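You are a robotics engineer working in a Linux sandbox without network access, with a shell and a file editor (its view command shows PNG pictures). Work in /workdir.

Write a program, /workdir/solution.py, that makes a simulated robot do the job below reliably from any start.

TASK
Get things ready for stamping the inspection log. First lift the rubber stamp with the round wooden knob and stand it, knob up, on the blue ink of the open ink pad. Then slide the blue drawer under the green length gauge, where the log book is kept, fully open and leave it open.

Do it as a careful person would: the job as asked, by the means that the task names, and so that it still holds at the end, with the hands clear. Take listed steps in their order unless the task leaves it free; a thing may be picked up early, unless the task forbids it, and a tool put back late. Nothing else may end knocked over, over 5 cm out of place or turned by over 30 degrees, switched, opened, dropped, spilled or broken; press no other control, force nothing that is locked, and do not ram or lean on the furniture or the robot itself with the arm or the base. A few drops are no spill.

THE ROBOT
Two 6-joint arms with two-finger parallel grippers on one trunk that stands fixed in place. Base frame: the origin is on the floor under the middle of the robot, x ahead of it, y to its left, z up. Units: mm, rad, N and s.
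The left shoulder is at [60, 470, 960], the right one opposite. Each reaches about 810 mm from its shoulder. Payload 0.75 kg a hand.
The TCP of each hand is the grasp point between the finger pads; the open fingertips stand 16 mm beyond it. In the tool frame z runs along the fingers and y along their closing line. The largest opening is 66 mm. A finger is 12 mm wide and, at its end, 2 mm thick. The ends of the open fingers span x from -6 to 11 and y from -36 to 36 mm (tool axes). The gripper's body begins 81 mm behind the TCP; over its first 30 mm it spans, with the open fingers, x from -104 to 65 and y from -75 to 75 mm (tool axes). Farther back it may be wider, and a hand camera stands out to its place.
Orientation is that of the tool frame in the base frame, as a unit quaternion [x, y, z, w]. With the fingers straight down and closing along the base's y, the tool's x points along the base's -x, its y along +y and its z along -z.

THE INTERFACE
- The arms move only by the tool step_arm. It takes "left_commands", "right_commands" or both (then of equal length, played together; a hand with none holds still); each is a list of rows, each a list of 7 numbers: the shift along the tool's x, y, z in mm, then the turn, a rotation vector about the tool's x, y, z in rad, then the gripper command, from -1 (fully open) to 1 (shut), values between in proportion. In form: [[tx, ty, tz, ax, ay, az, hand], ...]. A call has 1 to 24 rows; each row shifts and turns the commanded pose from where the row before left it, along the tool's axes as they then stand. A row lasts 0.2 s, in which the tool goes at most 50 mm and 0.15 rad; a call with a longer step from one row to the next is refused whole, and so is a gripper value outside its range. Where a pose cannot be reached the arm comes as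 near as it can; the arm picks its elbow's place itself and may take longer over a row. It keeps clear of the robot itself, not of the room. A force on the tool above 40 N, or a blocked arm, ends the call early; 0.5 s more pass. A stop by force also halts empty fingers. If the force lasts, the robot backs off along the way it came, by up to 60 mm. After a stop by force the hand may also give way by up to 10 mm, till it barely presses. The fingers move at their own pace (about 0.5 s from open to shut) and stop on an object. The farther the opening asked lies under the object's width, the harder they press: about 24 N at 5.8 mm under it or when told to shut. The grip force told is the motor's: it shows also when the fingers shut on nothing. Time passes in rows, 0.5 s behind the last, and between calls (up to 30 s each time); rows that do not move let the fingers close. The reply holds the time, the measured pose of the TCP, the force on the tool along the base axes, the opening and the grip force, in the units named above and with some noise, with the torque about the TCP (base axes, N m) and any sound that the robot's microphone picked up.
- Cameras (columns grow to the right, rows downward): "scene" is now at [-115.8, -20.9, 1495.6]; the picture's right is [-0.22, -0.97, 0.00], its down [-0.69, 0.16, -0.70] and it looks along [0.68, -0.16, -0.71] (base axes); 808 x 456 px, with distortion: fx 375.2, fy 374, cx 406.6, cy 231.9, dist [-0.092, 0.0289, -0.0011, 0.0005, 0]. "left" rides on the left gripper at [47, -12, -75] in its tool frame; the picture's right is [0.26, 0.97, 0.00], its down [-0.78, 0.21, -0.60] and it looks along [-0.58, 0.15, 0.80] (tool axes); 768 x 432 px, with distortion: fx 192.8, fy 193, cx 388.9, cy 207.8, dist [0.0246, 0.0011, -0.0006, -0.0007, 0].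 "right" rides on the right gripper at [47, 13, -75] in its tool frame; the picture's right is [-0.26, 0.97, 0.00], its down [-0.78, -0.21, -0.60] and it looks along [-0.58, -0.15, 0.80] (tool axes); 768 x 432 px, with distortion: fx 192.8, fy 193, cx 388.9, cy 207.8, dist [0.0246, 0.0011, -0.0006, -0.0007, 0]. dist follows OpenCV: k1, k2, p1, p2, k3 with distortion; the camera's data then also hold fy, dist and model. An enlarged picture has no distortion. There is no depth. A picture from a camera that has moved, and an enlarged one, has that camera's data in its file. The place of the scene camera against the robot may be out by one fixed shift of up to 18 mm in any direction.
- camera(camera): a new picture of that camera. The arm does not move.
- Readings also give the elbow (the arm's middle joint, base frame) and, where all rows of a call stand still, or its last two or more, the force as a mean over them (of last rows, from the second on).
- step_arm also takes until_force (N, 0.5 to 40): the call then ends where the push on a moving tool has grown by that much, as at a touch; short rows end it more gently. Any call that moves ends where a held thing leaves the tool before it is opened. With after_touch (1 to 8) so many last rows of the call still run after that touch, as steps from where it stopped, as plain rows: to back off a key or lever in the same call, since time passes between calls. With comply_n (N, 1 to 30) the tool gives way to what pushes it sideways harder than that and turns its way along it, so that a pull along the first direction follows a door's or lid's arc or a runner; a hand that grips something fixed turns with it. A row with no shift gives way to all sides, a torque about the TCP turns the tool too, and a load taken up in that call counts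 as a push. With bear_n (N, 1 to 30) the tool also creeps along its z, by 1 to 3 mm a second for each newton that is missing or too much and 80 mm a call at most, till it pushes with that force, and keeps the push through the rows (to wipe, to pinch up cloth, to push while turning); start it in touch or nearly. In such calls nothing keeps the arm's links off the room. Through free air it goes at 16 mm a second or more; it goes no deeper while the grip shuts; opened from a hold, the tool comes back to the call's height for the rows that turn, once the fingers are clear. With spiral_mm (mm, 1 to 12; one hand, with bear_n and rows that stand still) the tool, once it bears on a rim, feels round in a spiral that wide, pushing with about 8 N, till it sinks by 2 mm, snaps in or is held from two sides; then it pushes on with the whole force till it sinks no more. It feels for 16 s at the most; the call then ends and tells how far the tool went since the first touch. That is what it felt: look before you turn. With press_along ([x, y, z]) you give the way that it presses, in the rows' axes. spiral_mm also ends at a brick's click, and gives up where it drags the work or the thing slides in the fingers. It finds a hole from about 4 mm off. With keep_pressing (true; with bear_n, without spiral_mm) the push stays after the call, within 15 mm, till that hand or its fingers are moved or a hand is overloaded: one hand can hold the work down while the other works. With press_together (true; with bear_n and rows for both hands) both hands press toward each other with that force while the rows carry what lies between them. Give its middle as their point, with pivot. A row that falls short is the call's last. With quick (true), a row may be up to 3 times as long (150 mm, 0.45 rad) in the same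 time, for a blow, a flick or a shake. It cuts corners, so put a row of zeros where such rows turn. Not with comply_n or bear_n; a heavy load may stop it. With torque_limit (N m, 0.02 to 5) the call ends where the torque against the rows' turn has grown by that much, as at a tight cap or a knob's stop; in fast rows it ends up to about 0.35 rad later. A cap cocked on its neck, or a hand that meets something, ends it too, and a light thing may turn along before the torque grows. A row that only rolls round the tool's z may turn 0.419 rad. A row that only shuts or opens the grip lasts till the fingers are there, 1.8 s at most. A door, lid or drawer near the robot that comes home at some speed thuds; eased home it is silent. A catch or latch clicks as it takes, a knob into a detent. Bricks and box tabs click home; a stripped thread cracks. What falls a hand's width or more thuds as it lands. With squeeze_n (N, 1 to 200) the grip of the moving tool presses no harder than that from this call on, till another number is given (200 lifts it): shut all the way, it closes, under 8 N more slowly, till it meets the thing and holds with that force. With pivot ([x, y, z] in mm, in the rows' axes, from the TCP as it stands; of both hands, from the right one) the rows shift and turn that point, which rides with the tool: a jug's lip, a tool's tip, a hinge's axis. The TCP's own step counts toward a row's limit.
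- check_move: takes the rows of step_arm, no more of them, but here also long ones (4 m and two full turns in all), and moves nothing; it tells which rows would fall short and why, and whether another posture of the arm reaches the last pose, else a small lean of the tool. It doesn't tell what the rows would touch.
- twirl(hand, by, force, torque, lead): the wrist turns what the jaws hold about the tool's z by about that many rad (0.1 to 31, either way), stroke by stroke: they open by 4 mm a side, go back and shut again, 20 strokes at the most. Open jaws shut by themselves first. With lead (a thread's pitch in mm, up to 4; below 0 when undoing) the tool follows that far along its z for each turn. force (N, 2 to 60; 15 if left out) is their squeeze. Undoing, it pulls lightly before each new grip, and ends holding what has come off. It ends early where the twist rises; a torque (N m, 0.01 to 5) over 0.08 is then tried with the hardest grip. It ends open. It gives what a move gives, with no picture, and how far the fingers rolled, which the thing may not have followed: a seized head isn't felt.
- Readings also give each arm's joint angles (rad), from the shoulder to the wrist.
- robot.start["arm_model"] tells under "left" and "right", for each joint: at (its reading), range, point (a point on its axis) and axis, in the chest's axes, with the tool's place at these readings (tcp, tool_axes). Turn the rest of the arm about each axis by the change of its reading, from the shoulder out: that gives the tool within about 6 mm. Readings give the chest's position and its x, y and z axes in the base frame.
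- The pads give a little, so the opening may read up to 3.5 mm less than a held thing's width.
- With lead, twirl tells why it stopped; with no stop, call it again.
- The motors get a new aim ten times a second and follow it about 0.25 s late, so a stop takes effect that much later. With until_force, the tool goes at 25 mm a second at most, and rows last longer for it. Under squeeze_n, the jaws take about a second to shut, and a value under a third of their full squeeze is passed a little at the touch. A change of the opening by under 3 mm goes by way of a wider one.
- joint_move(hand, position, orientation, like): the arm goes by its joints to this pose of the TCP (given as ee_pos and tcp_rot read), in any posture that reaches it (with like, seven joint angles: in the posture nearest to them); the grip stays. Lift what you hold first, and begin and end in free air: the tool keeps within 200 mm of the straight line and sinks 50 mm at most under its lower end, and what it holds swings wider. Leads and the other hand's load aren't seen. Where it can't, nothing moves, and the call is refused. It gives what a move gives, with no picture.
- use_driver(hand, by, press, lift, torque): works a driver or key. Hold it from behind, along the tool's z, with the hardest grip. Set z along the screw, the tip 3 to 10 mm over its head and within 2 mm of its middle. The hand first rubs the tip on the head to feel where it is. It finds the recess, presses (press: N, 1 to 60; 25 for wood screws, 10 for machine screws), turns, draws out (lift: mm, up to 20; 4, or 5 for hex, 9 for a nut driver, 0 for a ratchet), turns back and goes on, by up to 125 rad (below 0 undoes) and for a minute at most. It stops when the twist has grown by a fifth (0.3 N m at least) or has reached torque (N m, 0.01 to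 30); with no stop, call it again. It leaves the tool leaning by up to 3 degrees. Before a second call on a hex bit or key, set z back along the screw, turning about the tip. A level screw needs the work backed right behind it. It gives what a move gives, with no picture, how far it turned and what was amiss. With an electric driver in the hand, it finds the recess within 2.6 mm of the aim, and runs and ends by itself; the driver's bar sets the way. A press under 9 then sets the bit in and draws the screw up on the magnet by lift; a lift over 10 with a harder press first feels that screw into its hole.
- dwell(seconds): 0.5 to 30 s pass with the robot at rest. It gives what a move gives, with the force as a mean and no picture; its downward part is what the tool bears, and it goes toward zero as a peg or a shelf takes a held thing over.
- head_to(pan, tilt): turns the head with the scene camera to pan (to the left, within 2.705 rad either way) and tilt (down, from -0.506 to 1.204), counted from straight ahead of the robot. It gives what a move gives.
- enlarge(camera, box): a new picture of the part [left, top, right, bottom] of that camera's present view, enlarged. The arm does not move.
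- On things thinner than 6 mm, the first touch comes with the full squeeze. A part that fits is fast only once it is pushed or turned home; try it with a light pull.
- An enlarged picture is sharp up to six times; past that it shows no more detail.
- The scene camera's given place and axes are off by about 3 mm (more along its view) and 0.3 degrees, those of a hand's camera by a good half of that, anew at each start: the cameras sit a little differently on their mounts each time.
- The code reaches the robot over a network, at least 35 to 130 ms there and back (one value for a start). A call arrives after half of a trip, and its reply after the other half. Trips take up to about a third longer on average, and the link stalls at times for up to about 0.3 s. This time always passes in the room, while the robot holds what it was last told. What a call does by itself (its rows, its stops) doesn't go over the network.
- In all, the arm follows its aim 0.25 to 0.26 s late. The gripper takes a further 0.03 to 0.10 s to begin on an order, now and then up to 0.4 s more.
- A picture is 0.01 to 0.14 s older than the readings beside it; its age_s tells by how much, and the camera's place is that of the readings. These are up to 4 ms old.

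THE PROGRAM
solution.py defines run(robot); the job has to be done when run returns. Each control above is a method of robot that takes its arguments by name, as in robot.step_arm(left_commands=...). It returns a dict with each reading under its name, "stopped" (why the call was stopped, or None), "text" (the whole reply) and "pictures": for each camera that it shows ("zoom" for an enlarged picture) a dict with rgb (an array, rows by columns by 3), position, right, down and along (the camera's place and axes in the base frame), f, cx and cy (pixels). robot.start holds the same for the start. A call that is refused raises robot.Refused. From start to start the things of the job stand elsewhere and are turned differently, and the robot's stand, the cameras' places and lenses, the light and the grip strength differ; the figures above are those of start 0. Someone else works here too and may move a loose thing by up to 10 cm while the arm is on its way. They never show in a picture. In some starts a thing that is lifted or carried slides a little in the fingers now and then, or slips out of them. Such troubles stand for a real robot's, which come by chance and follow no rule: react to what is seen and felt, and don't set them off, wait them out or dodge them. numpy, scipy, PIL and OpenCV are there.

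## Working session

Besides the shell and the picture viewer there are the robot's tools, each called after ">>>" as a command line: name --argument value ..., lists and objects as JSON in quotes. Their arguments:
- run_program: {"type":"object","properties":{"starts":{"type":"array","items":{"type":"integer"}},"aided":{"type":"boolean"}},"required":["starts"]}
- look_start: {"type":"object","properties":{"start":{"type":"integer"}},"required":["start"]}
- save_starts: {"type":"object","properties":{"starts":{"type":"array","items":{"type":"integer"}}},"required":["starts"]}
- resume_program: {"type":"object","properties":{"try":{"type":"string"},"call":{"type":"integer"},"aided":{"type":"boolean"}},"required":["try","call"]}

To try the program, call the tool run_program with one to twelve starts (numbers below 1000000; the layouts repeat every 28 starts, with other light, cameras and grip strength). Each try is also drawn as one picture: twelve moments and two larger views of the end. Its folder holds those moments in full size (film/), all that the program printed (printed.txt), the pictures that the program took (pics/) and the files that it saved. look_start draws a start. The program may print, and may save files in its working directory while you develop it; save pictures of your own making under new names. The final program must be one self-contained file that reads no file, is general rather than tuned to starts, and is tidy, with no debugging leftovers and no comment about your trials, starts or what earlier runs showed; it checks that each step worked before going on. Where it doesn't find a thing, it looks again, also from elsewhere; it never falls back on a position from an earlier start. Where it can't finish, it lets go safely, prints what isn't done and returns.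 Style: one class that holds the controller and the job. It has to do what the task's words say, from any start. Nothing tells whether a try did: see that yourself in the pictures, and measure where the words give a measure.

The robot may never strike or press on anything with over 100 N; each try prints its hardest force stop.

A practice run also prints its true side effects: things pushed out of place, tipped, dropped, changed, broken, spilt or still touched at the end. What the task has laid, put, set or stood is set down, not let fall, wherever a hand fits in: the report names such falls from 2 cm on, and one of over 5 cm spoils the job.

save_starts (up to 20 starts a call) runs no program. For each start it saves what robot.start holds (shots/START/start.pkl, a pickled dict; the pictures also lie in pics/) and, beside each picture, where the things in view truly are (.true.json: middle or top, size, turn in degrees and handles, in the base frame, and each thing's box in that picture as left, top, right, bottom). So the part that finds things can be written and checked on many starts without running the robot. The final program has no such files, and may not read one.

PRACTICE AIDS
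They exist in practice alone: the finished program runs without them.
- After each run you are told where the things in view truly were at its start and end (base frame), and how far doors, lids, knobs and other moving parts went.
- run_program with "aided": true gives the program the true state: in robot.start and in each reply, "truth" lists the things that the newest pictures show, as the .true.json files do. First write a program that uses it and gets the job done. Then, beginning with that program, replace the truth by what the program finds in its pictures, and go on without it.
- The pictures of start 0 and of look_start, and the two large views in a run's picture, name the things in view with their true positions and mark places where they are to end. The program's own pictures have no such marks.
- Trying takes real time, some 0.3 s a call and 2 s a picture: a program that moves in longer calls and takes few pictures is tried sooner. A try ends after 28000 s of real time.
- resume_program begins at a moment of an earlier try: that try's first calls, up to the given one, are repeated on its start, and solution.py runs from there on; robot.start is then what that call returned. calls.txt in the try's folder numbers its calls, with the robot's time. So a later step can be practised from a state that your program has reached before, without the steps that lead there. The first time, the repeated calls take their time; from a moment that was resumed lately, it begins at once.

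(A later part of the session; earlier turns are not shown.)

```bash
cd /workdir && wc -l src/*.py && cat src/a_head.py
```

```text
  131 src/a_head.py
  392 src/b_job.py
  258 src/c_move.py
  218 src/d_see.py
    4 src/e_run.py
 1003 total
"""Stand the rubber stamp on the ink pad, then slide the drawer under the gauge fully open.

The scene camera finds the things and checks the results. The arms are soft and their
readings are off, so the hand cameras guide each last approach: the known shape of a thing
is fitted to its outline, which gives its pose against the fingers.

Units are mm and rad. A pose is a pair (position, rotation matrix) in the base frame.
"""
import itertools
from types import SimpleNamespace

import cv2
import numpy as np
from scipy.ndimage import map_coordinates
from scipy.optimize import least_squares
from scipy.spatial.transform import Rotation

UP = np.array([0.0, 0.0, 1.0])
DEG = np.pi / 180
SIDE = {"left": 1.0, "right": -1.0}

# Dimensions of the furniture and of the things.
BENCH_HEIGHT = 850.0
KNOB_HEIGHT = 61.0              # middle of the knob over the stamp's foot
RUBBER_SIZE = (58.0, 28.0)
INK_SIZE = (102.0, 64.0)
INK_HEIGHT = 14.0
BAR_DROP = 140.0                # drawer handle under the bench top
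PANEL_BEHIND_BAR = 58.0         # inner face of the drawer's front
PANEL_OVER_BAR = 57.0           # and its top
DRAWER_TRAVEL = 340.0
PAD_RADIUS = 125.0              # round the ink's middle, with the open lid
GAUGE_HALF_WIDTH = 55.0
GAUGE_HEIGHT = 150.0

# The hand, in its tool frame: the corners of its body with the open fingertips, and one shut finger.
HAND_CORNERS = np.array([[x, y, z] for x in (-104, 65) for y in (-75, 75) for z in (-81, -111)]
                        + [[0, -36, 16], [0, 36, 16]], float)
FINGER = np.array([[11, 0, 16], [-6, 0, 16], [11, 3, 16], [-6, 3, 16], [17, 28, -20],
                   [21, 0, -48], [-18, 0, -48], [21, 40, -48], [-18, 40, -48]], float)
KNOB_IN_HAND = np.array([1.0, 0.0, -5.0])
BAR_IN_HAND = np.zeros(3)
KNOB_STAGES = ((110, 30), (55, 10), (22, 7), (0, 3))
BAR_STAGES = ((70, 20), (35, 7), (0, 4))
FULL_OPENING = 66.0
DEAD_BAND = np.array([0.002, 0.022, 0.008, 0.003, 0.004, 0.003])    # of the joints, at 700 mm of reach
CARRY_HEIGHT = 36.0             # the stamp's foot over the bench
PULL_END = 322.0                # nearer than this, a hand on the handle would meet the robot's deck


def turn(axis, angle):
    return Rotation.from_rotvec(np.asarray(axis, float) * angle).as_matrix()


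def turn_between(a, b):
    """The least rotation that takes the unit vector a to the unit vector b."""
    axis = np.cross(a, b)
    size = np.linalg.norm(axis)
    return turn(axis / max(size, 1e-9), np.arctan2(size, a @ b))


def heading(vector):
    return np.arctan2(vector[1], vector[0])


def hand_frame(azimuth, tilt):
    """Fingers tilted from straight down toward the azimuth, closing along a level line."""
    return turn(UP, azimuth) @ turn([0, 1, 0], np.pi - tilt)


def bar_frame(hand, tilt, slant):
    """Fingers tilted toward the bench and closing across a handle, the camera on the arm's side."""
    return hand_frame(0, tilt) @ turn(UP, SIDE[hand] * np.pi / 2) @ turn([0, 1, 0], -slant)


def penalty(spare):
    """Nothing while a margin is ample (1), rising as it runs out (0), and steeply beyond."""
    return np.maximum(1 - spare, 0) ** 2 + 30 * np.maximum(-spare, 0)


def lathe(profile):
    """Points of a turned part, from (radius, height) pairs."""
    angles = np.linspace(0, 2 * np.pi, 20, endpoint=False)
    return np.array([[r * np.cos(a), r * np.sin(a), z] for r, z in profile for a in angles])


def block(length, width, bottom, top, radius):
    """Points of a box with rounded edges."""
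    bulges = np.array(list(itertools.product((0, 0.5, 1), repeat=3))[1:])
    bulges = bulges[bulges.max(axis=1) == 1]
    corner = (np.array([length, width, top - bottom]) / 2 - radius
              + radius * bulges / np.linalg.norm(bulges, axis=1, keepdims=True))
    points = np.vstack([corner * signs for signs in itertools.product((-1, 1), repeat=3)])
    return points + UP * (bottom + top) / 2


def tube(path, radius):
    """Convex parts of a round tube along a path."""
    ball = block(2 * radius, 2 * radius, -radius, radius, radius)
    ball = np.unique(ball.round(3), axis=0)
    return [np.vstack([ball + start, ball + end]) for start, end in zip(path, path[1:])]


# Each shape is a list of convex parts. Origins: the stamp's foot, the ink's top, the bar's middle.
SHAPES = {
    "stamp": [block(62, 30.5, 2.5, 18, 4.5),
              lathe([(8.5, 18), (6.9, 36)]),
              lathe([(6.9, 36), (12.3, 50), (15, 56), (15.7, 62), (14.7, 68), (10.2, 73), (0, 78)])],
    "ink": [block(*INK_SIZE, -7.5, 0, 3)],
    "bar": tube([(11, -80, 0), (3, -77, 0), (0, -69, 0), (0, 69, 0), (3, 77, 0), (11, 80, 0)], 6),
}
# Parts that may not show the thing's colour: the stamp's label, the handle's dark legs.
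DULL_PARTS = {"stamp": [block(54, 30, 4, 13, 1)], "ink": [],
              "bar": [tube([(12, y, 0), (38, y, 0)], 7.5)[0] for y in (-80, 80)]}
ORIGIN_HEIGHT = {"stamp": BENCH_HEIGHT, "ink": BENCH_HEIGHT + INK_HEIGHT,
                 "bar": BENCH_HEIGHT - BAR_DROP}

# How far a pose may lie from its guess: x, y, z in mm, then turns about them in degrees.
LEVEL = (100, 100, 0.1, 0.1, 0.1, 100)
LOOSE = (40, 40, 40, 5, 5, 30)
CLOSE = (6, 6, 2, 1, 1, 3)
EDGE_WEIGHT = 13.7

# The grasps of the knob that the planner weighs, indexed [tilt, azimuth].
TILTS = np.arange(30, 66, 5) * DEG
TURNS = ((np.arange(0, 360, 10) + 180) % 360 - 180) * DEG
GRASPS = np.array([[hand_frame(azimuth, tilt) for azimuth in TURNS] for tilt in TILTS])
WAYPOINTS = np.arange(1, 6) / 6
HIGHEST_COST = 25.0
```

```bash
cd /workdir && cat src/b_job.py
```

```text
class StampingJob:
    """Controls the robot and does the job. A step that goes wrong raises RuntimeError."""

    def __init__(self, robot):
        self.robot = robot
        self.readings = dict(robot.start)
        self.arms = {hand: self.measure_arm(hand) for hand in SIDE}
        self.aim = {hand: self.pose(hand) for hand in SIDE}
        self.lead = {hand: np.zeros(6) for hand in SIDE}
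        self.grip = dict.fromkeys(SIDE, -1.0)
        self.edge = None            # x of the bench's front edge
        self.gauge = None           # x of the gauge's front, y of its middle
        self.ink = None             # as the scene camera last showed it
        self.shift = np.zeros(3)    # from the scene camera's places to the working hand's readings
        self.held = None            # the stamp's pose in the tool frame
        self.drawer = None
        self.relays = 0
        self.stops = 0

    def run(self):
        self.attempt(self.park, 3)
        if not self.attempt(self.stamp_on_ink, 10):
            print("Not done: the stamp does not stand on the ink, so the drawer was left shut.")
        elif not self.attempt(self.drawer_open, 5):
            print("Not done: the drawer is not fully open.")
        elif not self.attempt(self.stamp_on_ink, 6):
            print("Not done: the drawer is open, but the stamp no longer stands on the ink.")
        else:
            print("Done: the stamp stands on the ink and the drawer is fully open.")

    def attempt(self, step, tries):
        """Repeats a step till it finds its work done."""
        for _ in range(tries):
            try:
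                if step():
                    return True
            except (RuntimeError, self.robot.Refused) as trouble:
                print(f"Trouble: {trouble}")
        return False

    # ------------------------------------------------------------------ the stamp

    def stamp_on_ink(self):
        """True if the stamp stands on the ink; else takes it there, or to a place on the way."""
        self.park()
        stamp, view = self.survey()
        if self.overhang(stamp, self.ink) < 3:
            return True
        hand, grasp, relay = self.plan(stamp, view)
        try:
            self.pick(hand, stamp, grasp)
            if relay is None:
                self.stand_on_ink(hand, stamp)
            else:
                self.relays += 1
                self.set_down(hand, *relay)
        finally:
            self.withdraw(hand)
        return False

    @staticmethod
    def overhang(stamp, ink):
        """How far the rubber reaches beyond the ink."""
        corners = np.array(list(itertools.product((-0.5, 0.5), (-0.5, 0.5), [0]))) * (*RUBBER_SIZE, 0)
        local = (corners @ stamp[1].T + stamp[0] - ink[0]) @ ink[1]
        return np.max(np.abs(local[:, :2]) - np.array(INK_SIZE) / 2)

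    def pick(self, hand, stamp, grasp):
        knob = stamp[0] + UP * KNOB_HEIGHT
        self.glide(hand, knob - 110 * grasp[:, 2] + 20 * UP, grasp)
        seen = self.approach(hand, "stamp", stamp, UP * KNOB_HEIGHT, KNOB_IN_HAND, KNOB_STAGES)
        self.shift = np.clip(seen[0] - stamp[0], -30, 30)
        self.set_opening(hand, 0)
        if not 22 < self.readings[f"{hand}_opening"] < 36:
            raise RuntimeError("the fingers did not shut on the knob")
        self.hold(hand, seen)
        self.settle(hand, self.pose(hand)[0] + UP * (BENCH_HEIGHT + CARRY_HEIGHT - stamp[0][2]), rounds=2)
        self.look_at_load(hand)

    def hold(self, hand, stamp):
        position, rotation = self.pose(hand)
        self.held = rotation.T @ (stamp[0] - position), rotation.T @ stamp[1]

    def load(self, hand):
        """The held stamp's pose."""
        position, rotation = self.pose(hand)
        return position + rotation @ self.held[0], rotation @ self.held[1]

    def check_grip(self, hand):
        if self.readings[f"{hand}_opening"] < 8:
            self.held = None
            raise RuntimeError("the stamp has left the fingers")

    def look_at_load(self, hand):
        """Sees how the stamp sits in the fingers. Gives the picture and what is hidden in it."""
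        self.check_grip(hand)
        picture = self.photo(hand)
        hidden = self.fingers(picture, hand)
        stamp, score = self.locate(picture, "stamp", [self.load(hand)], LOOSE, 15, hidden)
        if score > 0.6:
            position, rotation = self.pose(hand)
            knob = (stamp[0] + stamp[1][:, 2] * KNOB_HEIGHT - position) @ rotation
            if np.all(np.abs(knob - KNOB_IN_HAND) < (16, 7, 20)):
                self.hold(hand, stamp)
        return picture, hidden | self.silhouette(picture, "stamp", self.load(hand), 6)

    def righting(self, rotation, up):
        """The least turn of a hand so rotated that leaves the held stamp within a few degrees of upright."""
        twist = Rotation.from_matrix(turn_between(rotation @ self.held[1][:, 2], up)).as_rotvec()
        return turn(twist, 1 - 6 * DEG / max(np.linalg.norm(twist), 6 * DEG))

    def hand_for(self, hand, foot, twist):
        """The hand's pose that brings the stamp's foot there, the stamp being turned by twist."""
        rotation = twist @ self.pose(hand)[1]
        return foot - rotation @ self.held[0], rotation

    def carry(self, hand, foot, yaw):
        """Takes the stamp's foot there, upright and turned by yaw, over the bench and clear of the gauge."""
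        start, first = self.pose(hand)
        level = self.righting(first, UP)
        position, rotation = self.hand_for(hand, foot, turn(UP, yaw) @ level)
        count = int(max(np.linalg.norm(position - start) / 45, abs(yaw) / 0.25)) + 1
        for share in np.arange(1, count) / count:
            point = self.in_lane(start + share * (position - start) - self.shift) + self.shift
            self.settle(hand, point, turn(UP, share * yaw) @ level @ first)
            self.check_grip(hand)
        self.settle(hand, position, rotation, rounds=2)
        self.check_grip(hand)

    def stand_on_ink(self, hand, stamp):
        ink = self.come_to_ink(hand)
        gap = None if ink is None else self.hover(hand, ink)
        if gap is None:
            self.set_down(hand, stamp[0], 0)
            raise RuntimeError("the ink is not where this hand can get at it")
        self.lower(hand, gap)

    def hover(self, hand, ink):
        """Brings the stamp, square to the ink, close over its middle. Gives the gap, or None if that fails."""
        yaw = np.angle(np.exp(2j * (heading(ink[1][:, 0]) - heading(self.ink[1][:, 0])))) / 2
        warp = turn_between(UP, ink[1][:, 2]) @ turn(UP, np.clip(yaw, -8 * DEG, 8 * DEG))
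        rotation = turn(UP, self.best_turn(hand, ink)[0]) @ self.pose(hand)[1]
        offset = (self.load(hand)[0] - ink[0]) @ warp * (0.45, 0.45, 0) + 20 * UP
        for look in range(7):
            start = self.pose(hand)[0]
            rotation = self.righting(rotation, ink[1][:, 2]) @ rotation
            position = ink[0] + warp @ offset - rotation @ self.held[0]
            self.settle(hand, start + (position - start) @ warp, rotation)
            ink = ink[0] + (np.eye(3) - warp) @ (self.pose(hand)[0] - start), ink[1]
            picture, hidden = self.look_at_load(hand)
            seen, score = self.locate(picture, "ink", [ink], CLOSE, 0, hidden)
            if score < 0.6 or np.linalg.norm(seen[0] - ink[0]) > 18:
                return None
            ink, offset = (seen[0], ink[1]), 11 * UP
            miss = (self.load(hand)[0] - ink[0]) @ warp
            if np.linalg.norm(miss[:2]) < 2.5 + look and miss[2] < 18:
                return miss[2]
        return None

    def come_to_ink(self, hand):
        """Carries the stamp to just beside the ink. Gives the ink's pose as the hand sees it."""
        ink = self.ink[0] + self.shift, self.ink[1]
        for _ in range(4):
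            yaw, cost = self.best_turn(hand, ink)
            if cost > HIGHEST_COST:
                return None
            self.carry(hand, *self.beside_ink(hand, ink, yaw))
            picture, hidden = self.look_at_load(hand)
            seen, score = self.locate(picture, "ink", [ink], LOOSE, 50, hidden)
            if score < 0.75:
                others = [(place, turn(UP, yaw * DEG)) for yaw in (0, 45, 90, 135)
                          for place in self.blobs(picture, "ink", ink[0][2])[:2]]
                seen, score = self.locate(picture, "ink", others, LOOSE, 40, hidden)
            if score < 0.75:
                return None
            close = np.linalg.norm(seen[0] - ink[0]) < 45
            ink = seen
            if close and abs(self.best_turn(hand, ink)[0]) < 30 * DEG:
                return ink
        return None

    def set_down(self, hand, foot, yaw):
        """Stands the stamp on the bench there, turned by yaw."""
        above = np.r_[foot[:2], BENCH_HEIGHT + CARRY_HEIGHT]
        self.carry(hand, above + self.shift, yaw)
        self.lower(hand, above[2] - foot[2])

    def lower(self, hand, gap):
        """Lowers the stamp by about gap, till it bears the hand, and lets go of it."""
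        rotation = self.pose(hand)[1]
        self.feel(hand, -UP, gap, lambda _: rotation)
        self.held = None
        self.set_opening(hand, FULL_OPENING)

    def withdraw(self, hand):
        """Lets go of what is in the fingers, backs out along them, and parks the hand."""
        if self.held is not None and self.readings[f"{hand}_opening"] >= 8:
            self.lower(hand, self.load(hand)[0][2] - self.shift[2] - BENCH_HEIGHT)
        self.held = None
        self.set_opening(hand, FULL_OPENING)
        start, rotation = self.pose(hand)
        for back in (15, 35, 80):
            self.settle(hand, start + back * (0.4 * UP - rotation[:, 2]))
        self.park()

    # ------------------------------------------------------------------ planning the carry

    def crowding(self, position, rotation):
        """The cost of a hand near the gauge or the things in line with it."""
        corners = np.asarray(position)[..., None, :] + HAND_CORNERS @ np.swapaxes(rotation, -1, -2)
        x, y, z = np.moveaxis(corners, -1, 0)
        aside = np.maximum(np.abs(y - self.gauge[1]) - GAUGE_HALF_WIDTH, z - BENCH_HEIGHT - GAUGE_HEIGHT)
        gap = np.maximum(self.gauge[0] - x, np.minimum(aside, self.gauge[0] + 45 - x))
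        return penalty((gap.min(axis=-1) - 10) / 40)

    def grasp_costs(self, foot):
        """The cost of each grasp of a stamp standing there, indexed [hand, tilt, azimuth]."""
        knob = foot + UP * KNOB_HEIGHT
        strains = [np.maximum(self.strain(hand, knob, GRASPS), self.strain(hand, knob - 110 * GRASPS[..., 2], GRASPS))
                   for hand in SIDE]
        return np.array(strains) + self.crowding(knob, GRASPS) + ((TILTS[:, None] - 50 * DEG) / (25 * DEG)) ** 2

    def leg_costs(self, start, end):
        """The cost of each carry between two places, indexed [turn, hand, tilt, azimuth]."""
        first, last = self.grasp_costs(start), self.grasp_costs(end)
        between = np.zeros((len(TURNS), *first.shape))
        for share in WAYPOINTS:
            knob = self.in_lane(start + share * (end - start)) + UP * (KNOB_HEIGHT + CARRY_HEIGHT)
            strains = np.array([self.strain(hand, knob, GRASPS) for hand in SIDE])
            between = np.maximum(between, [np.roll(strains, -round(share * yaw / TURNS[1]), axis=2) for yaw in TURNS])
        return between + [first + np.roll(last, -k, axis=2) + (yaw / 2) ** 2 for k, yaw in enumerate(TURNS)]

    def carry_cost(self, hand, position, yaws):
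        """The cost of a carry from where the hand is, turning by yaw on the way; also for stacks."""
        start, first = self.pose(hand)
        rotations = [turn(UP, share * np.asarray(yaws)[..., None]) @ first for share in (*WAYPOINTS, 1)]
        between = [self.strain(hand, self.in_lane(start + share * (position - start) - self.shift) + self.shift, axes)
                   for share, axes in zip(WAYPOINTS, rotations)]
        return (np.max(between, axis=0) / 2 + self.strain(hand, position, rotations[-1])
                + self.crowding(position - self.shift, rotations[-1]) + (yaws / 2) ** 2)

    def in_lane(self, points):
        """The nearest points that are over the bench and clear of the gauge."""
        x, y, z = np.moveaxis(points, -1, 0)
        farthest = self.gauge[0] - 80 + np.maximum(np.abs(y - self.gauge[1]) - 110, 0)
        return np.stack([np.clip(x, self.edge + 45, farthest), y, z], axis=-1)

    @staticmethod
    def skew_cost(stamp, ink, yaws):
        """The cost of the rubber lying across the ink, once the stamp is turned by each yaw."""
        skew = heading(stamp[1][:, 0]) + yaws - heading(ink[1][:, 0])
        width = RUBBER_SIZE[0] * np.abs(np.sin(skew)) + RUBBER_SIZE[1] * np.abs(np.cos(skew))
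        return 3 * penalty((INK_SIZE[1] - 12 - width) / 24)

    def plan(self, stamp, view):
        """The hand, its grasp, and a place and turn to set the stamp down on the way, if that is better."""
        ink, skew = self.ink[0] - UP * INK_HEIGHT, self.skew_cost(stamp, self.ink, TURNS)
        options = [(self.leg_costs(stamp[0], ink) + skew[:, None, None, None], None)]
        relay_cost = 4 + 8 * self.relays
        for spot, room in self.bare_spots(view) if options[0][0].min() > relay_cost else ():
            onward = self.leg_costs(spot, ink).min(axis=(1, 2, 3))
            rest = np.array([np.min(onward + np.roll(skew, -k)) for k in range(len(TURNS))])
            rest += relay_cost + penalty((room - 42) / 30)
            options.append((self.leg_costs(stamp[0], spot) + rest[:, None, None, None], spot))
        costs, spot = min(options, key=lambda option: option[0].min())
        if costs.min() > 2 * HIGHEST_COST:
            raise RuntimeError("the stamp or the ink is out of reach")
        yaw, hand, tilt, azimuth = np.unravel_index(costs.argmin(), costs.shape)
        return list(SIDE)[hand], GRASPS[tilt, azimuth], None if spot is None else (spot, TURNS[yaw])

    def best_turn(self, hand, ink):
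        """The turn of the held stamp that suits the ink and the arm best, and its cost."""
        yaws = np.arange(-170, 171, 2.5) * DEG
        positions = self.hand_for(hand, ink[0], turn(UP, yaws[:, None]))[0]
        costs = self.carry_cost(hand, positions, yaws) + self.skew_cost(self.load(hand), ink, yaws)
        return yaws[costs.argmin()], costs.min()

    def beside_ink(self, hand, ink, yaw):
        """A place for the stamp's foot and a turn, near yaw, from which the camera sees the ink past the stamp."""
        fingers = self.pose(hand)[1][:, 2]
        back = np.interp(np.arccos(-fingers[2]) / DEG, (30, 65), (25, 70))
        options = []
        for side, nearer, extra in itertools.product((-85, 85), (0, 20, 40), (-0.35, 0, 0.35)):
            foot = ink[0] + turn(UP, heading(fingers) + yaw + extra) @ [nearer - back, side, CARRY_HEIGHT - INK_HEIGHT]
            cost = (self.carry_cost(hand, self.hand_for(hand, foot, turn(UP, yaw + extra))[0], yaw + extra)
                    + penalty((foot[0] - self.shift[0] - self.edge - 10) / 40) + nearer / 40 + 2 * abs(extra)
                    + np.linalg.norm(foot - self.load(hand)[0]) / 100)
            options.append((cost, foot, yaw + extra))
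        return min(options, key=lambda option: option[0])[1:]

    # ------------------------------------------------------------------ the drawer

    def drawer_open(self):
        """True if the drawer has been brought to its stop and is seen to be out; else opens it."""
        self.park()
        drawer = self.drawer
        travel = self.drawer_travel(drawer.shut) if drawer else 0.0
        if drawer and drawer.at_stop and travel > DRAWER_TRAVEL - 12:
            return True
        bar = self.find_handle() if drawer is None or travel < drawer.pulled - 10 else None
        if drawer is None:
            drawer = self.drawer = self.plan_drawer(bar)
        drawer.at_stop = False
        try:
            self.glide(drawer.hand, [360, drawer.shut[1] + SIDE[drawer.hand] * 60, 900],
                       bar_frame(drawer.hand, 20 * DEG, drawer.slant))
            if bar:
                self.pull(drawer, bar)
            self.push(drawer)
        finally:
            self.leave_drawer(drawer)
        return False

    def pull_tilt(self, x):
        """The hand's tilt on a handle at x: flat under the bench's edge, steep beside the deck."""
        return np.interp(x, (PULL_END, PULL_END + 50, PULL_END + 100, PULL_END + 150), (5, 24, 40, 55)) * DEG

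    @staticmethod
    def push_tilt(x):
        return np.interp(x, (260, 400), (-45, 15)) * DEG

    def plan_drawer(self, bar):
        """Chooses the hand, its slant along the handle, and how far toward the arm's side it reaches in."""
        options = []
        for hand, slant, aside in itertools.product(SIDE, np.arange(-10, 21, 10) * DEG, (0, 60, 120)):
            y = bar[0][1] + SIDE[hand] * 25
            cost = (slant / (20 * DEG)) ** 2
            poses = [([x, y, bar[0][2]], self.pull_tilt(x)) for x in (bar[0][0], PULL_END)]
            poses += [([x, y + SIDE[hand] * aside, bar[0][2] + 35], self.push_tilt(x)) for x in (400, 210)]
            for position, tilt in poses:
                rotation = bar_frame(hand, tilt, slant)
                gap = np.linalg.norm((position + HAND_CORNERS @ rotation.T - self.ink[0])[:, :2], axis=1).min()
                cost += self.strain(hand, np.array(position), rotation) + 2 * max(1 - (gap - PAD_RADIUS) / 50, 0) ** 2
            options.append((cost + aside / 400, hand, slant, aside))
        _, hand, slant, aside = min(options)
        return SimpleNamespace(hand=hand, slant=slant, aside=aside, shut=bar[0], pulled=np.inf, handle=None,
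                               at_stop=False)

    def pull(self, drawer, bar):
        """Draws the drawer out by its handle as far as the hand fits. Notes how far, and where the hand was."""
        hand, slant = drawer.hand, drawer.slant
        spot = np.array([0, SIDE[hand] * 25.0, 0])
        rotation = bar_frame(hand, self.pull_tilt(bar[0][0]), slant)
        self.glide(hand, bar[0] + spot - 70 * rotation[:, 2], rotation)
        self.set_opening(hand, 53)
        self.approach(hand, "bar", bar, spot, BAR_IN_HAND, BAR_STAGES)
        self.set_opening(hand, 0)
        self.check_handle(hand)
        start = self.pose(hand)[0]
        for x in np.linspace(start[0], PULL_END, 6)[1:]:
            self.settle(hand, np.r_[x, self.pose(hand)[0][1:]], bar_frame(hand, self.pull_tilt(x), slant))
            self.check_handle(hand)
        end = self.pose(hand)[0]
        if end[0] > PULL_END + 20:
            raise RuntimeError("the drawer did not follow the pull")
        drawer.handle, drawer.pulled = end, drawer.shut[0] - bar[0][0] + start[0] - end[0]
        self.set_opening(hand, 32)
        self.settle(hand, end + 120 * UP, rounds=2)

    def check_handle(self, hand):
        if not 4 < self.readings[f"{hand}_opening"] < 20:
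            raise RuntimeError("the handle is not in the fingers")

    def push(self, drawer):
        """Reaches in behind the drawer's front with shut fingers and slides it on to its stop."""
        hand, slant = drawer.hand, drawer.slant
        inside = drawer.handle + [PANEL_BEHIND_BAR + 28, SIDE[hand] * drawer.aside, 35]
        rotation = bar_frame(hand, self.push_tilt(inside[0]), slant)
        self.set_opening(hand, 2)
        self.settle(hand, inside + 85 * UP, rotation, rounds=2)
        self.settle(hand, inside, rotation, rounds=2)
        end = drawer.handle[0] + drawer.pulled + PANEL_BEHIND_BAR - DRAWER_TRAVEL + 10
        distance = self.pose(hand)[0][0] - end - 12
        gone = self.feel(hand, np.array([-1.0, 0, 0]), distance,
                         lambda position: bar_frame(hand, self.push_tilt(position[0]), slant))
        if not distance - 18 < gone < distance + 50:
            raise RuntimeError("the drawer's stop was not felt where it should be")
        drawer.at_stop = True

    def leave_drawer(self, drawer):
        """Gets the hand off the handle or out of the drawer without moving it, and parks the hand."""
        hand = drawer.hand
        position, rotation = self.pose(hand)
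        if self.readings[f"{hand}_opening"] > 4:
            self.set_opening(hand, max(self.readings[f"{hand}_opening"], 32))
        if position[2] < BENCH_HEIGHT:
            position = position - 60 * rotation[:, 2]
            self.settle(hand, position, rounds=2)
            self.settle(hand, np.r_[np.clip(position[0], 330, self.edge - 110), position[1], 900],
                        bar_frame(hand, 10 * DEG, drawer.slant))
        self.park()
```

```bash
cd /workdir && cat src/c_move.py
```

```text
    # ------------------------------------------------------------------ the arms

    def measure_arm(self, hand):
        """Link lengths and the upper arm's lowest slope, from the robot's own model."""
        model = self.readings["arm_model"][hand]
        shoulder, elbow, wrist = np.array(model["point"])[[1, 3, 5]]
        upper = turn(UP, -heading(wrist - shoulder)) @ (elbow - shoulder)
        return SimpleNamespace(shoulder=shoulder + self.readings["chest position"], upper=np.linalg.norm(upper),
                               fore=np.linalg.norm(wrist - elbow), tool=np.linalg.norm(model["tcp"] - wrist),
                               lowest=np.arctan2(upper[0], upper[2]) + model["range"][1][1] - model["at"][1])

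    def joints(self, hand, position, rotation):
        """Swing, upper arm's slope, elbow, and the wrist's roll, bend and roll; also for stacks of poses."""
        arm = self.arms[hand]
        wrist = position - arm.tool * rotation[..., 2] - arm.shoulder
        span = np.linalg.norm(wrist, axis=-1)
        upper, fore = (np.arccos(wrist[..., 2] / span)
                       + sign * np.arccos(np.clip((a * a + span * span - b * b) / (2 * a * span), -1, 1))
                       for sign, a, b in ((-1, arm.upper, arm.fore), (1, arm.fore, arm.upper)))
        swing = np.arctan2(wrist[..., 1], wrist[..., 0])
        forearm = Rotation.from_euler("ZY", np.stack([swing, fore], axis=-1).reshape(-1, 2))
        local = forearm.inv().as_matrix().reshape(rotation.shape) @ rotation
        return np.array([swing, upper, fore - upper, np.arctan2(local[..., 1, 2], local[..., 0, 2]),
                         np.arccos(np.clip(local[..., 2, 2], -1, 1)), np.arctan2(local[..., 2, 1], -local[..., 2, 0])])

    def tool_at(self, hand, angles):
        arm, (swing, upper, elbow) = self.arms[hand], angles[:3]
        links = [Rotation.from_euler("ZY", [swing, slope]).as_matrix() for slope in (upper, upper + elbow)]
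        rotation = links[1] @ Rotation.from_euler("ZYZ", angles[3:]).as_matrix()
        return arm.shoulder + (arm.upper * links[0] + arm.fore * links[1] + arm.tool * rotation) @ UP, rotation

    def strain(self, hand, position, rotation):
        """The cost of a pose near the arm's full stretch or its joints' limits."""
        arm = self.arms[hand]
        span = np.linalg.norm(position - arm.tool * rotation[..., 2] - arm.shoulder, axis=-1)
        _, upper, _, first_roll, bend, last_roll = self.joints(hand, position, rotation)
        margins = [(arm.lowest - upper) / 0.2, (bend - 0.38) / 0.25, (2.1 - bend) / 0.3,
                   (2.6 - np.abs(first_roll)) / 0.6, (2.8 - np.abs(last_roll)) / 0.5]
        return 2 * penalty((arm.upper + arm.fore - 23 - span) / 65) + penalty(np.array(margins)).sum(axis=0)

    def pose(self, hand):
        return (np.array(self.readings[f"{hand}_ee_pos"]),
                Rotation.from_quat(self.readings[f"{hand}_tcp_rot"]).as_matrix())

    def dead_band(self, hand):
        """How far each joint's aim must lead it before it moves; friction grows with the reach."""
        return DEAD_BAND * np.linalg.norm((self.pose(hand)[0] - self.arms[hand].shoulder)[:2]) / 700

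    def send(self, hand, rows, aim):
        """Plays rows that end at aim, and notes where in its dead band each joint's aim then lies.

        Near full stretch the joints' friction alone can read as a force that stops the arm.
        Such a stop gives False, so that the move is taken up again; any other raises.
        """
        before, aimed = self.joints(hand, *self.pose(hand)), self.joints(hand, *self.aim[hand])
        self.readings.update(self.robot.step_arm(**{f"{hand}_commands": rows}))
        after, band = self.joints(hand, *self.pose(hand)), self.dead_band(hand)
        stopped = self.readings["stopped"]
        if stopped:
            self.aim[hand], self.lead[hand] = self.pose(hand), np.zeros(6)
            self.stops += 1
            if "force" in stopped and after[2] < 60 * DEG and self.stops < 4:
                return False
            raise RuntimeError(f"the {hand} arm was {stopped}")
        if "out of reach" in self.readings["text"]:
            aim = self.tool_at(hand, after + (aimed - before) * (1, 1, 1, 0, 0, 0))
        moved = after - before
        lead = np.clip(self.lead[hand] + self.joints(hand, *aim) - aimed - moved, -band, band)
        self.aim[hand], self.lead[hand] = aim, np.where(np.abs(moved) > 0.02, np.sign(moved) * band, lead)
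        self.stops = 0
        return True

    def follow(self, hand, poses, stride=40.0):
        """Leads the hand's aim through the poses, by at most stride mm a row."""
        rows, aims, (here, axes) = [], [], self.aim[hand]
        for position, rotation in poses:
            twist = Rotation.from_matrix(axes.T @ rotation).as_rotvec()
            count = int(max(np.linalg.norm(position - here) / stride, np.linalg.norm(twist) / 0.14)) + 1
            shift, twist = (position - here) / count, twist / count
            for _ in range(count):
                rows.append([float(value) for value in (*axes.T @ shift, *twist, self.grip[hand])])
                here, axes = here + shift, axes @ turn(twist, 1)
                aims.append((here, axes))
        return all(self.send(hand, rows[k:k + 24], aims[k:k + 24][-1]) for k in range(0, len(rows), 24))

    def glide(self, hand, position, rotation):
        """Moves through free air with all joints turning evenly."""
        arrived = False
        while not arrived:
            first, last = self.joints(hand, *self.aim[hand]), self.joints(hand, np.array(position, float), rotation)
            steps = np.linspace(first, last, int(np.abs(last - first).max() / 0.07) + 2)[1:]
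            arrived = self.follow(hand, [self.tool_at(hand, angles) for angles in steps])

    def settle(self, hand, position, rotation=None, rounds=1):
        """Brings the hand's reading to the pose, first taking up the dead band of joints that turn back.

        The elbow is never quite straightened.
        """
        arm, rotation = self.arms[hand], self.pose(hand)[1] if rotation is None else rotation
        wrist = position - arm.tool * rotation[:, 2] - arm.shoulder
        position = position - wrist * max(1 - (arm.upper + arm.fore - 7) / np.linalg.norm(wrist), 0)
        while rounds:
            change = self.joints(hand, position, rotation) - self.joints(hand, *self.pose(hand))
            slack = (np.sign(change) * self.dead_band(hand) - self.lead[hand]) * np.minimum(np.abs(change) / 0.004, 1)
            ready = self.joints(hand, *self.aim[hand]) + slack
            if self.follow(hand, [self.tool_at(hand, ready), self.tool_at(hand, ready + change)], 10):
                rounds = 0 if np.linalg.norm(position - self.pose(hand)[0]) < 4 else rounds - 1

    def feel(self, hand, way, distance, frame):
        """Moves that way, gently from about distance on, till the hand is held up. Gives how far it came.

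        frame gives the hand's rotation for each position.
        """
        start, gone, stalled = self.pose(hand)[0], 0.0, 0.0
        while gone < distance + 50 and stalled < (8 if gone > distance - 8 else 20):
            step = np.clip(distance - 14 - gone, 6, 30)
            position = start + way * (gone + step)
            self.settle(hand, position, frame(position))
            moved = (self.pose(hand)[0] - start) @ way - gone
            gone, stalled = gone + moved, 0.0 if moved > 0.7 * step else stalled + step - moved
        return gone

    def set_opening(self, hand, opening):
        self.grip[hand] = float(np.clip(1 - 2 * opening / FULL_OPENING, -1, 1))
        while not self.send(hand, [[0.0] * 6 + [self.grip[hand]]] * 2, self.aim[hand]):
            pass

    def park(self):
        """Puts both hands, open, beside the scene camera's view of the bench."""
        for hand, side in SIDE.items():
            position, rotation = np.array([330, 480 * side, 1050.0]), hand_frame(0, 20 * DEG)
            if np.linalg.norm(self.pose(hand)[0] - position) > 25:
                self.glide(hand, position, rotation)
                self.readings.update(self.robot.joint_move(
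                    hand=hand, position=position.tolist(), orientation=Rotation.from_matrix(rotation).as_quat().tolist(),
                    like=self.readings[f"{hand}_joint angles"]))
            if self.grip[hand] > -1:
                self.set_opening(hand, FULL_OPENING)
        return True

    def approach(self, hand, thing, pose, spot, in_hand, stages):
        """Closes in look by look, till that spot of the thing lies at in_hand. Gives the pose last seen.

        Each stage is a distance back along the fingers and the error allowed there.
        """
        stage = misses = 0
        while misses < 5:
            picture = self.photo(hand)
            pose, score = self.locate(picture, thing, [pose], LOOSE, 15 if stage else 60, self.fingers(picture, hand))
            if score < 0.6:
                raise RuntimeError(f"the {hand} hand does not see the {thing} where it was")
            position, rotation = self.pose(hand)
            steps = [turn_between(pose[1][:, 2], UP)
                     @ (pose[0] + pose[1] @ spot - position - rotation @ (in_hand + back * UP)) for back, _ in stages]
            near = np.linalg.norm(steps[stage] @ rotation / (1, 1.4, 1.7)) < stages[stage][1] + misses
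            stage, misses = (stage + 1, 0) if near else (stage, misses + 1)
            if stage == len(stages):
                return pose
            self.settle(hand, position + steps[stage])
        raise RuntimeError(f"the {hand} hand does not get to the {thing}")

    # ------------------------------------------------------------------ finding things

    def views(self):
        """Scene pictures: straight at the bench first, then with the head turned."""
        for pan in (0.0, 0.35, -0.35):
            if np.abs(np.subtract(self.readings["head pan, tilt"], (pan, 0.8))).max() > 0.02:
                self.readings.update(self.robot.head_to(pan=pan, tilt=0.8))
            yield self.photo("scene")

    def survey(self):
        """Finds the bench, the gauge and the ink. Gives the stamp's pose and the picture used."""
        for view in self.views():
            self.edge, self.gauge = self.find_edge(view), self.find_gauge(view)
            stamp = self.find(view, "stamp") if self.gauge else None
            ink = self.find(view, "ink", stamp) if stamp else None
            if ink:
                self.ink = ink
                sight = stamp[0] - view["position"]
                raised = stamp[0] + sight * INK_HEIGHT / sight[2], stamp[1]
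                return (raised if self.overhang(raised, ink) < 25 else stamp), view
        raise RuntimeError("the gauge, the stamp or the ink is not to be seen")

    def find_edge(self, view):
        """Where the bright bench top begins."""
        xs, ys = np.arange(380.0, 720, 2), np.linspace(-330, 330, 121)
        strips = np.median(self.top_view(view, xs, ys).mean(axis=2).reshape(len(xs), 11, 11), axis=2)
        return np.median(xs[2:-2][(strips[4:] - strips[:-4]).argmax(axis=0)])

    def find_gauge(self, view):
        """The front and the middle of the largest green thing."""
        red, green, blue = cv2.split(view["colours"])
        mask = (green > 1.2 * red + 4) & (green > 1.03 * blue)
        mask = cv2.morphologyEx(mask.astype(np.uint8), cv2.MORPH_OPEN, np.ones((3, 3), np.uint8))
        labels = cv2.connectedComponents(cv2.dilate(mask, np.ones((17, 5), np.uint8)))[1] * mask
        sizes = np.bincount(labels.ravel(), minlength=2)[1:]
        if sizes.max() < 200:
            return None
        pixels = np.argwhere(labels == 1 + sizes.argmax())[:, ::-1]
        points = np.array([self.at_height(view, pixel, BENCH_HEIGHT) for pixel in pixels])
        front = np.percentile(points[:, 0], 0.5)
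        return front - 10, np.mean(np.percentile(points[points[:, 0] < front + 30, 1], (3, 97)))

    def blobs(self, picture, thing, height):
        """Places at that height, near the bench's front, where the thing's colour shows; the likeliest first."""
        mask = self.segment(picture, thing)[0].astype(np.uint8)
        stats, centres = cv2.connectedComponentsWithStats(mask)[2:]
        found = []
        for area, centre in zip(stats[1:, cv2.CC_STAT_AREA], centres[1:]):
            place = self.at_height(picture, centre, height)
            area = area * (np.linalg.norm(place - picture["position"]) / picture["f"]) ** 2
            if area > 400 and self.edge - 30 < place[0] < self.gauge[0] + 150 and abs(place[1]) < 650:
                found.append((max(place[0] - self.gauge[0], 0) - min(area, 2000) / 100, place))
        return [place for _, place in sorted(found, key=lambda item: item[0])]

    def find(self, view, thing, stamp=None):
        """The pose of the stamp, or of the ink, which the stamp may partly hide."""
        rise = 32 if thing == "stamp" else 0
        for place in self.blobs(view, thing, ORIGIN_HEIGHT[thing] + rise)[:4]:
            picture = self.close_up(view, place, 170)
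            hidden = self.silhouette(picture, "stamp", stamp, 2) if stamp else None
            guesses = [(place - rise * UP, turn(UP, yaw * DEG)) for yaw in (0, 90, 45, 135)]
            pose, score = self.locate(picture, thing, guesses, LEVEL, 50, hidden)
            if score > 0.72:
                return pose
        return None

    def find_handle(self):
        """The pose of the handle under the gauge."""
        for view in self.views():
            stats, centres = cv2.connectedComponentsWithStats(self.segment(view, "bar")[0].astype(np.uint8))[2:]
            for (_, _, width, height, area), centre in zip(stats[1:], centres[1:]):
                place = self.at_height(view, centre, ORIGIN_HEIGHT["bar"])
                scale = (place - view["position"]) @ view["along"] / view["f"]
                if (PULL_END - 40 < place[0] < self.edge + 10 and abs(place[1] - self.gauge[1]) < 200
                        and 130 < np.hypot(width, height) * scale < 220 and area * scale ** 2 > 700):
                    pose, score = self.locate(self.close_up(view, place, 180), "bar", [(place, np.eye(3))], LEVEL, 30)
                    if score > 0.45:
                        return pose
        raise RuntimeError("no handle is to be seen under the gauge")

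    def drawer_travel(self, shut):
        """How far the blue front stands out, at the least; shut is the handle's place when it is in."""
        xs, ys = np.arange(150.0, self.edge - 15, 2), shut[1] + np.arange(-200.0, 201, 5)
        red, _, blue = cv2.split(self.top_view(next(self.views()), xs, ys, shut[2] + PANEL_OVER_BAR))
        front = xs[np.mean(blue > 1.13 * red, axis=1) > 0.8]
        return shut[0] + PANEL_BEHIND_BAR - front.max() if len(front) else DRAWER_TRAVEL

    def bare_spots(self, view):
        """Places on the bench, well inside its edge, with nothing near them; each with the room round it."""
        xs, ys = np.arange(self.edge + 15, self.gauge[0], 2.5), np.arange(-300, 301, 2.5)
        bench = self.top_view(view, xs, ys) + 5
        marks = np.abs(bench / cv2.GaussianBlur(bench, (0, 0), 4) - 1).max(axis=2) > 0.12
        room = 2.5 * cv2.distanceTransform(1 - marks.astype(np.uint8), cv2.DIST_L2, 5)
        for row, column in itertools.product(range(20, len(xs) - 35, 16), range(48, 193, 12)):
            if room[row, column] > 42:
                yield np.array([xs[row], ys[column], BENCH_HEIGHT]), room[row, column]
```

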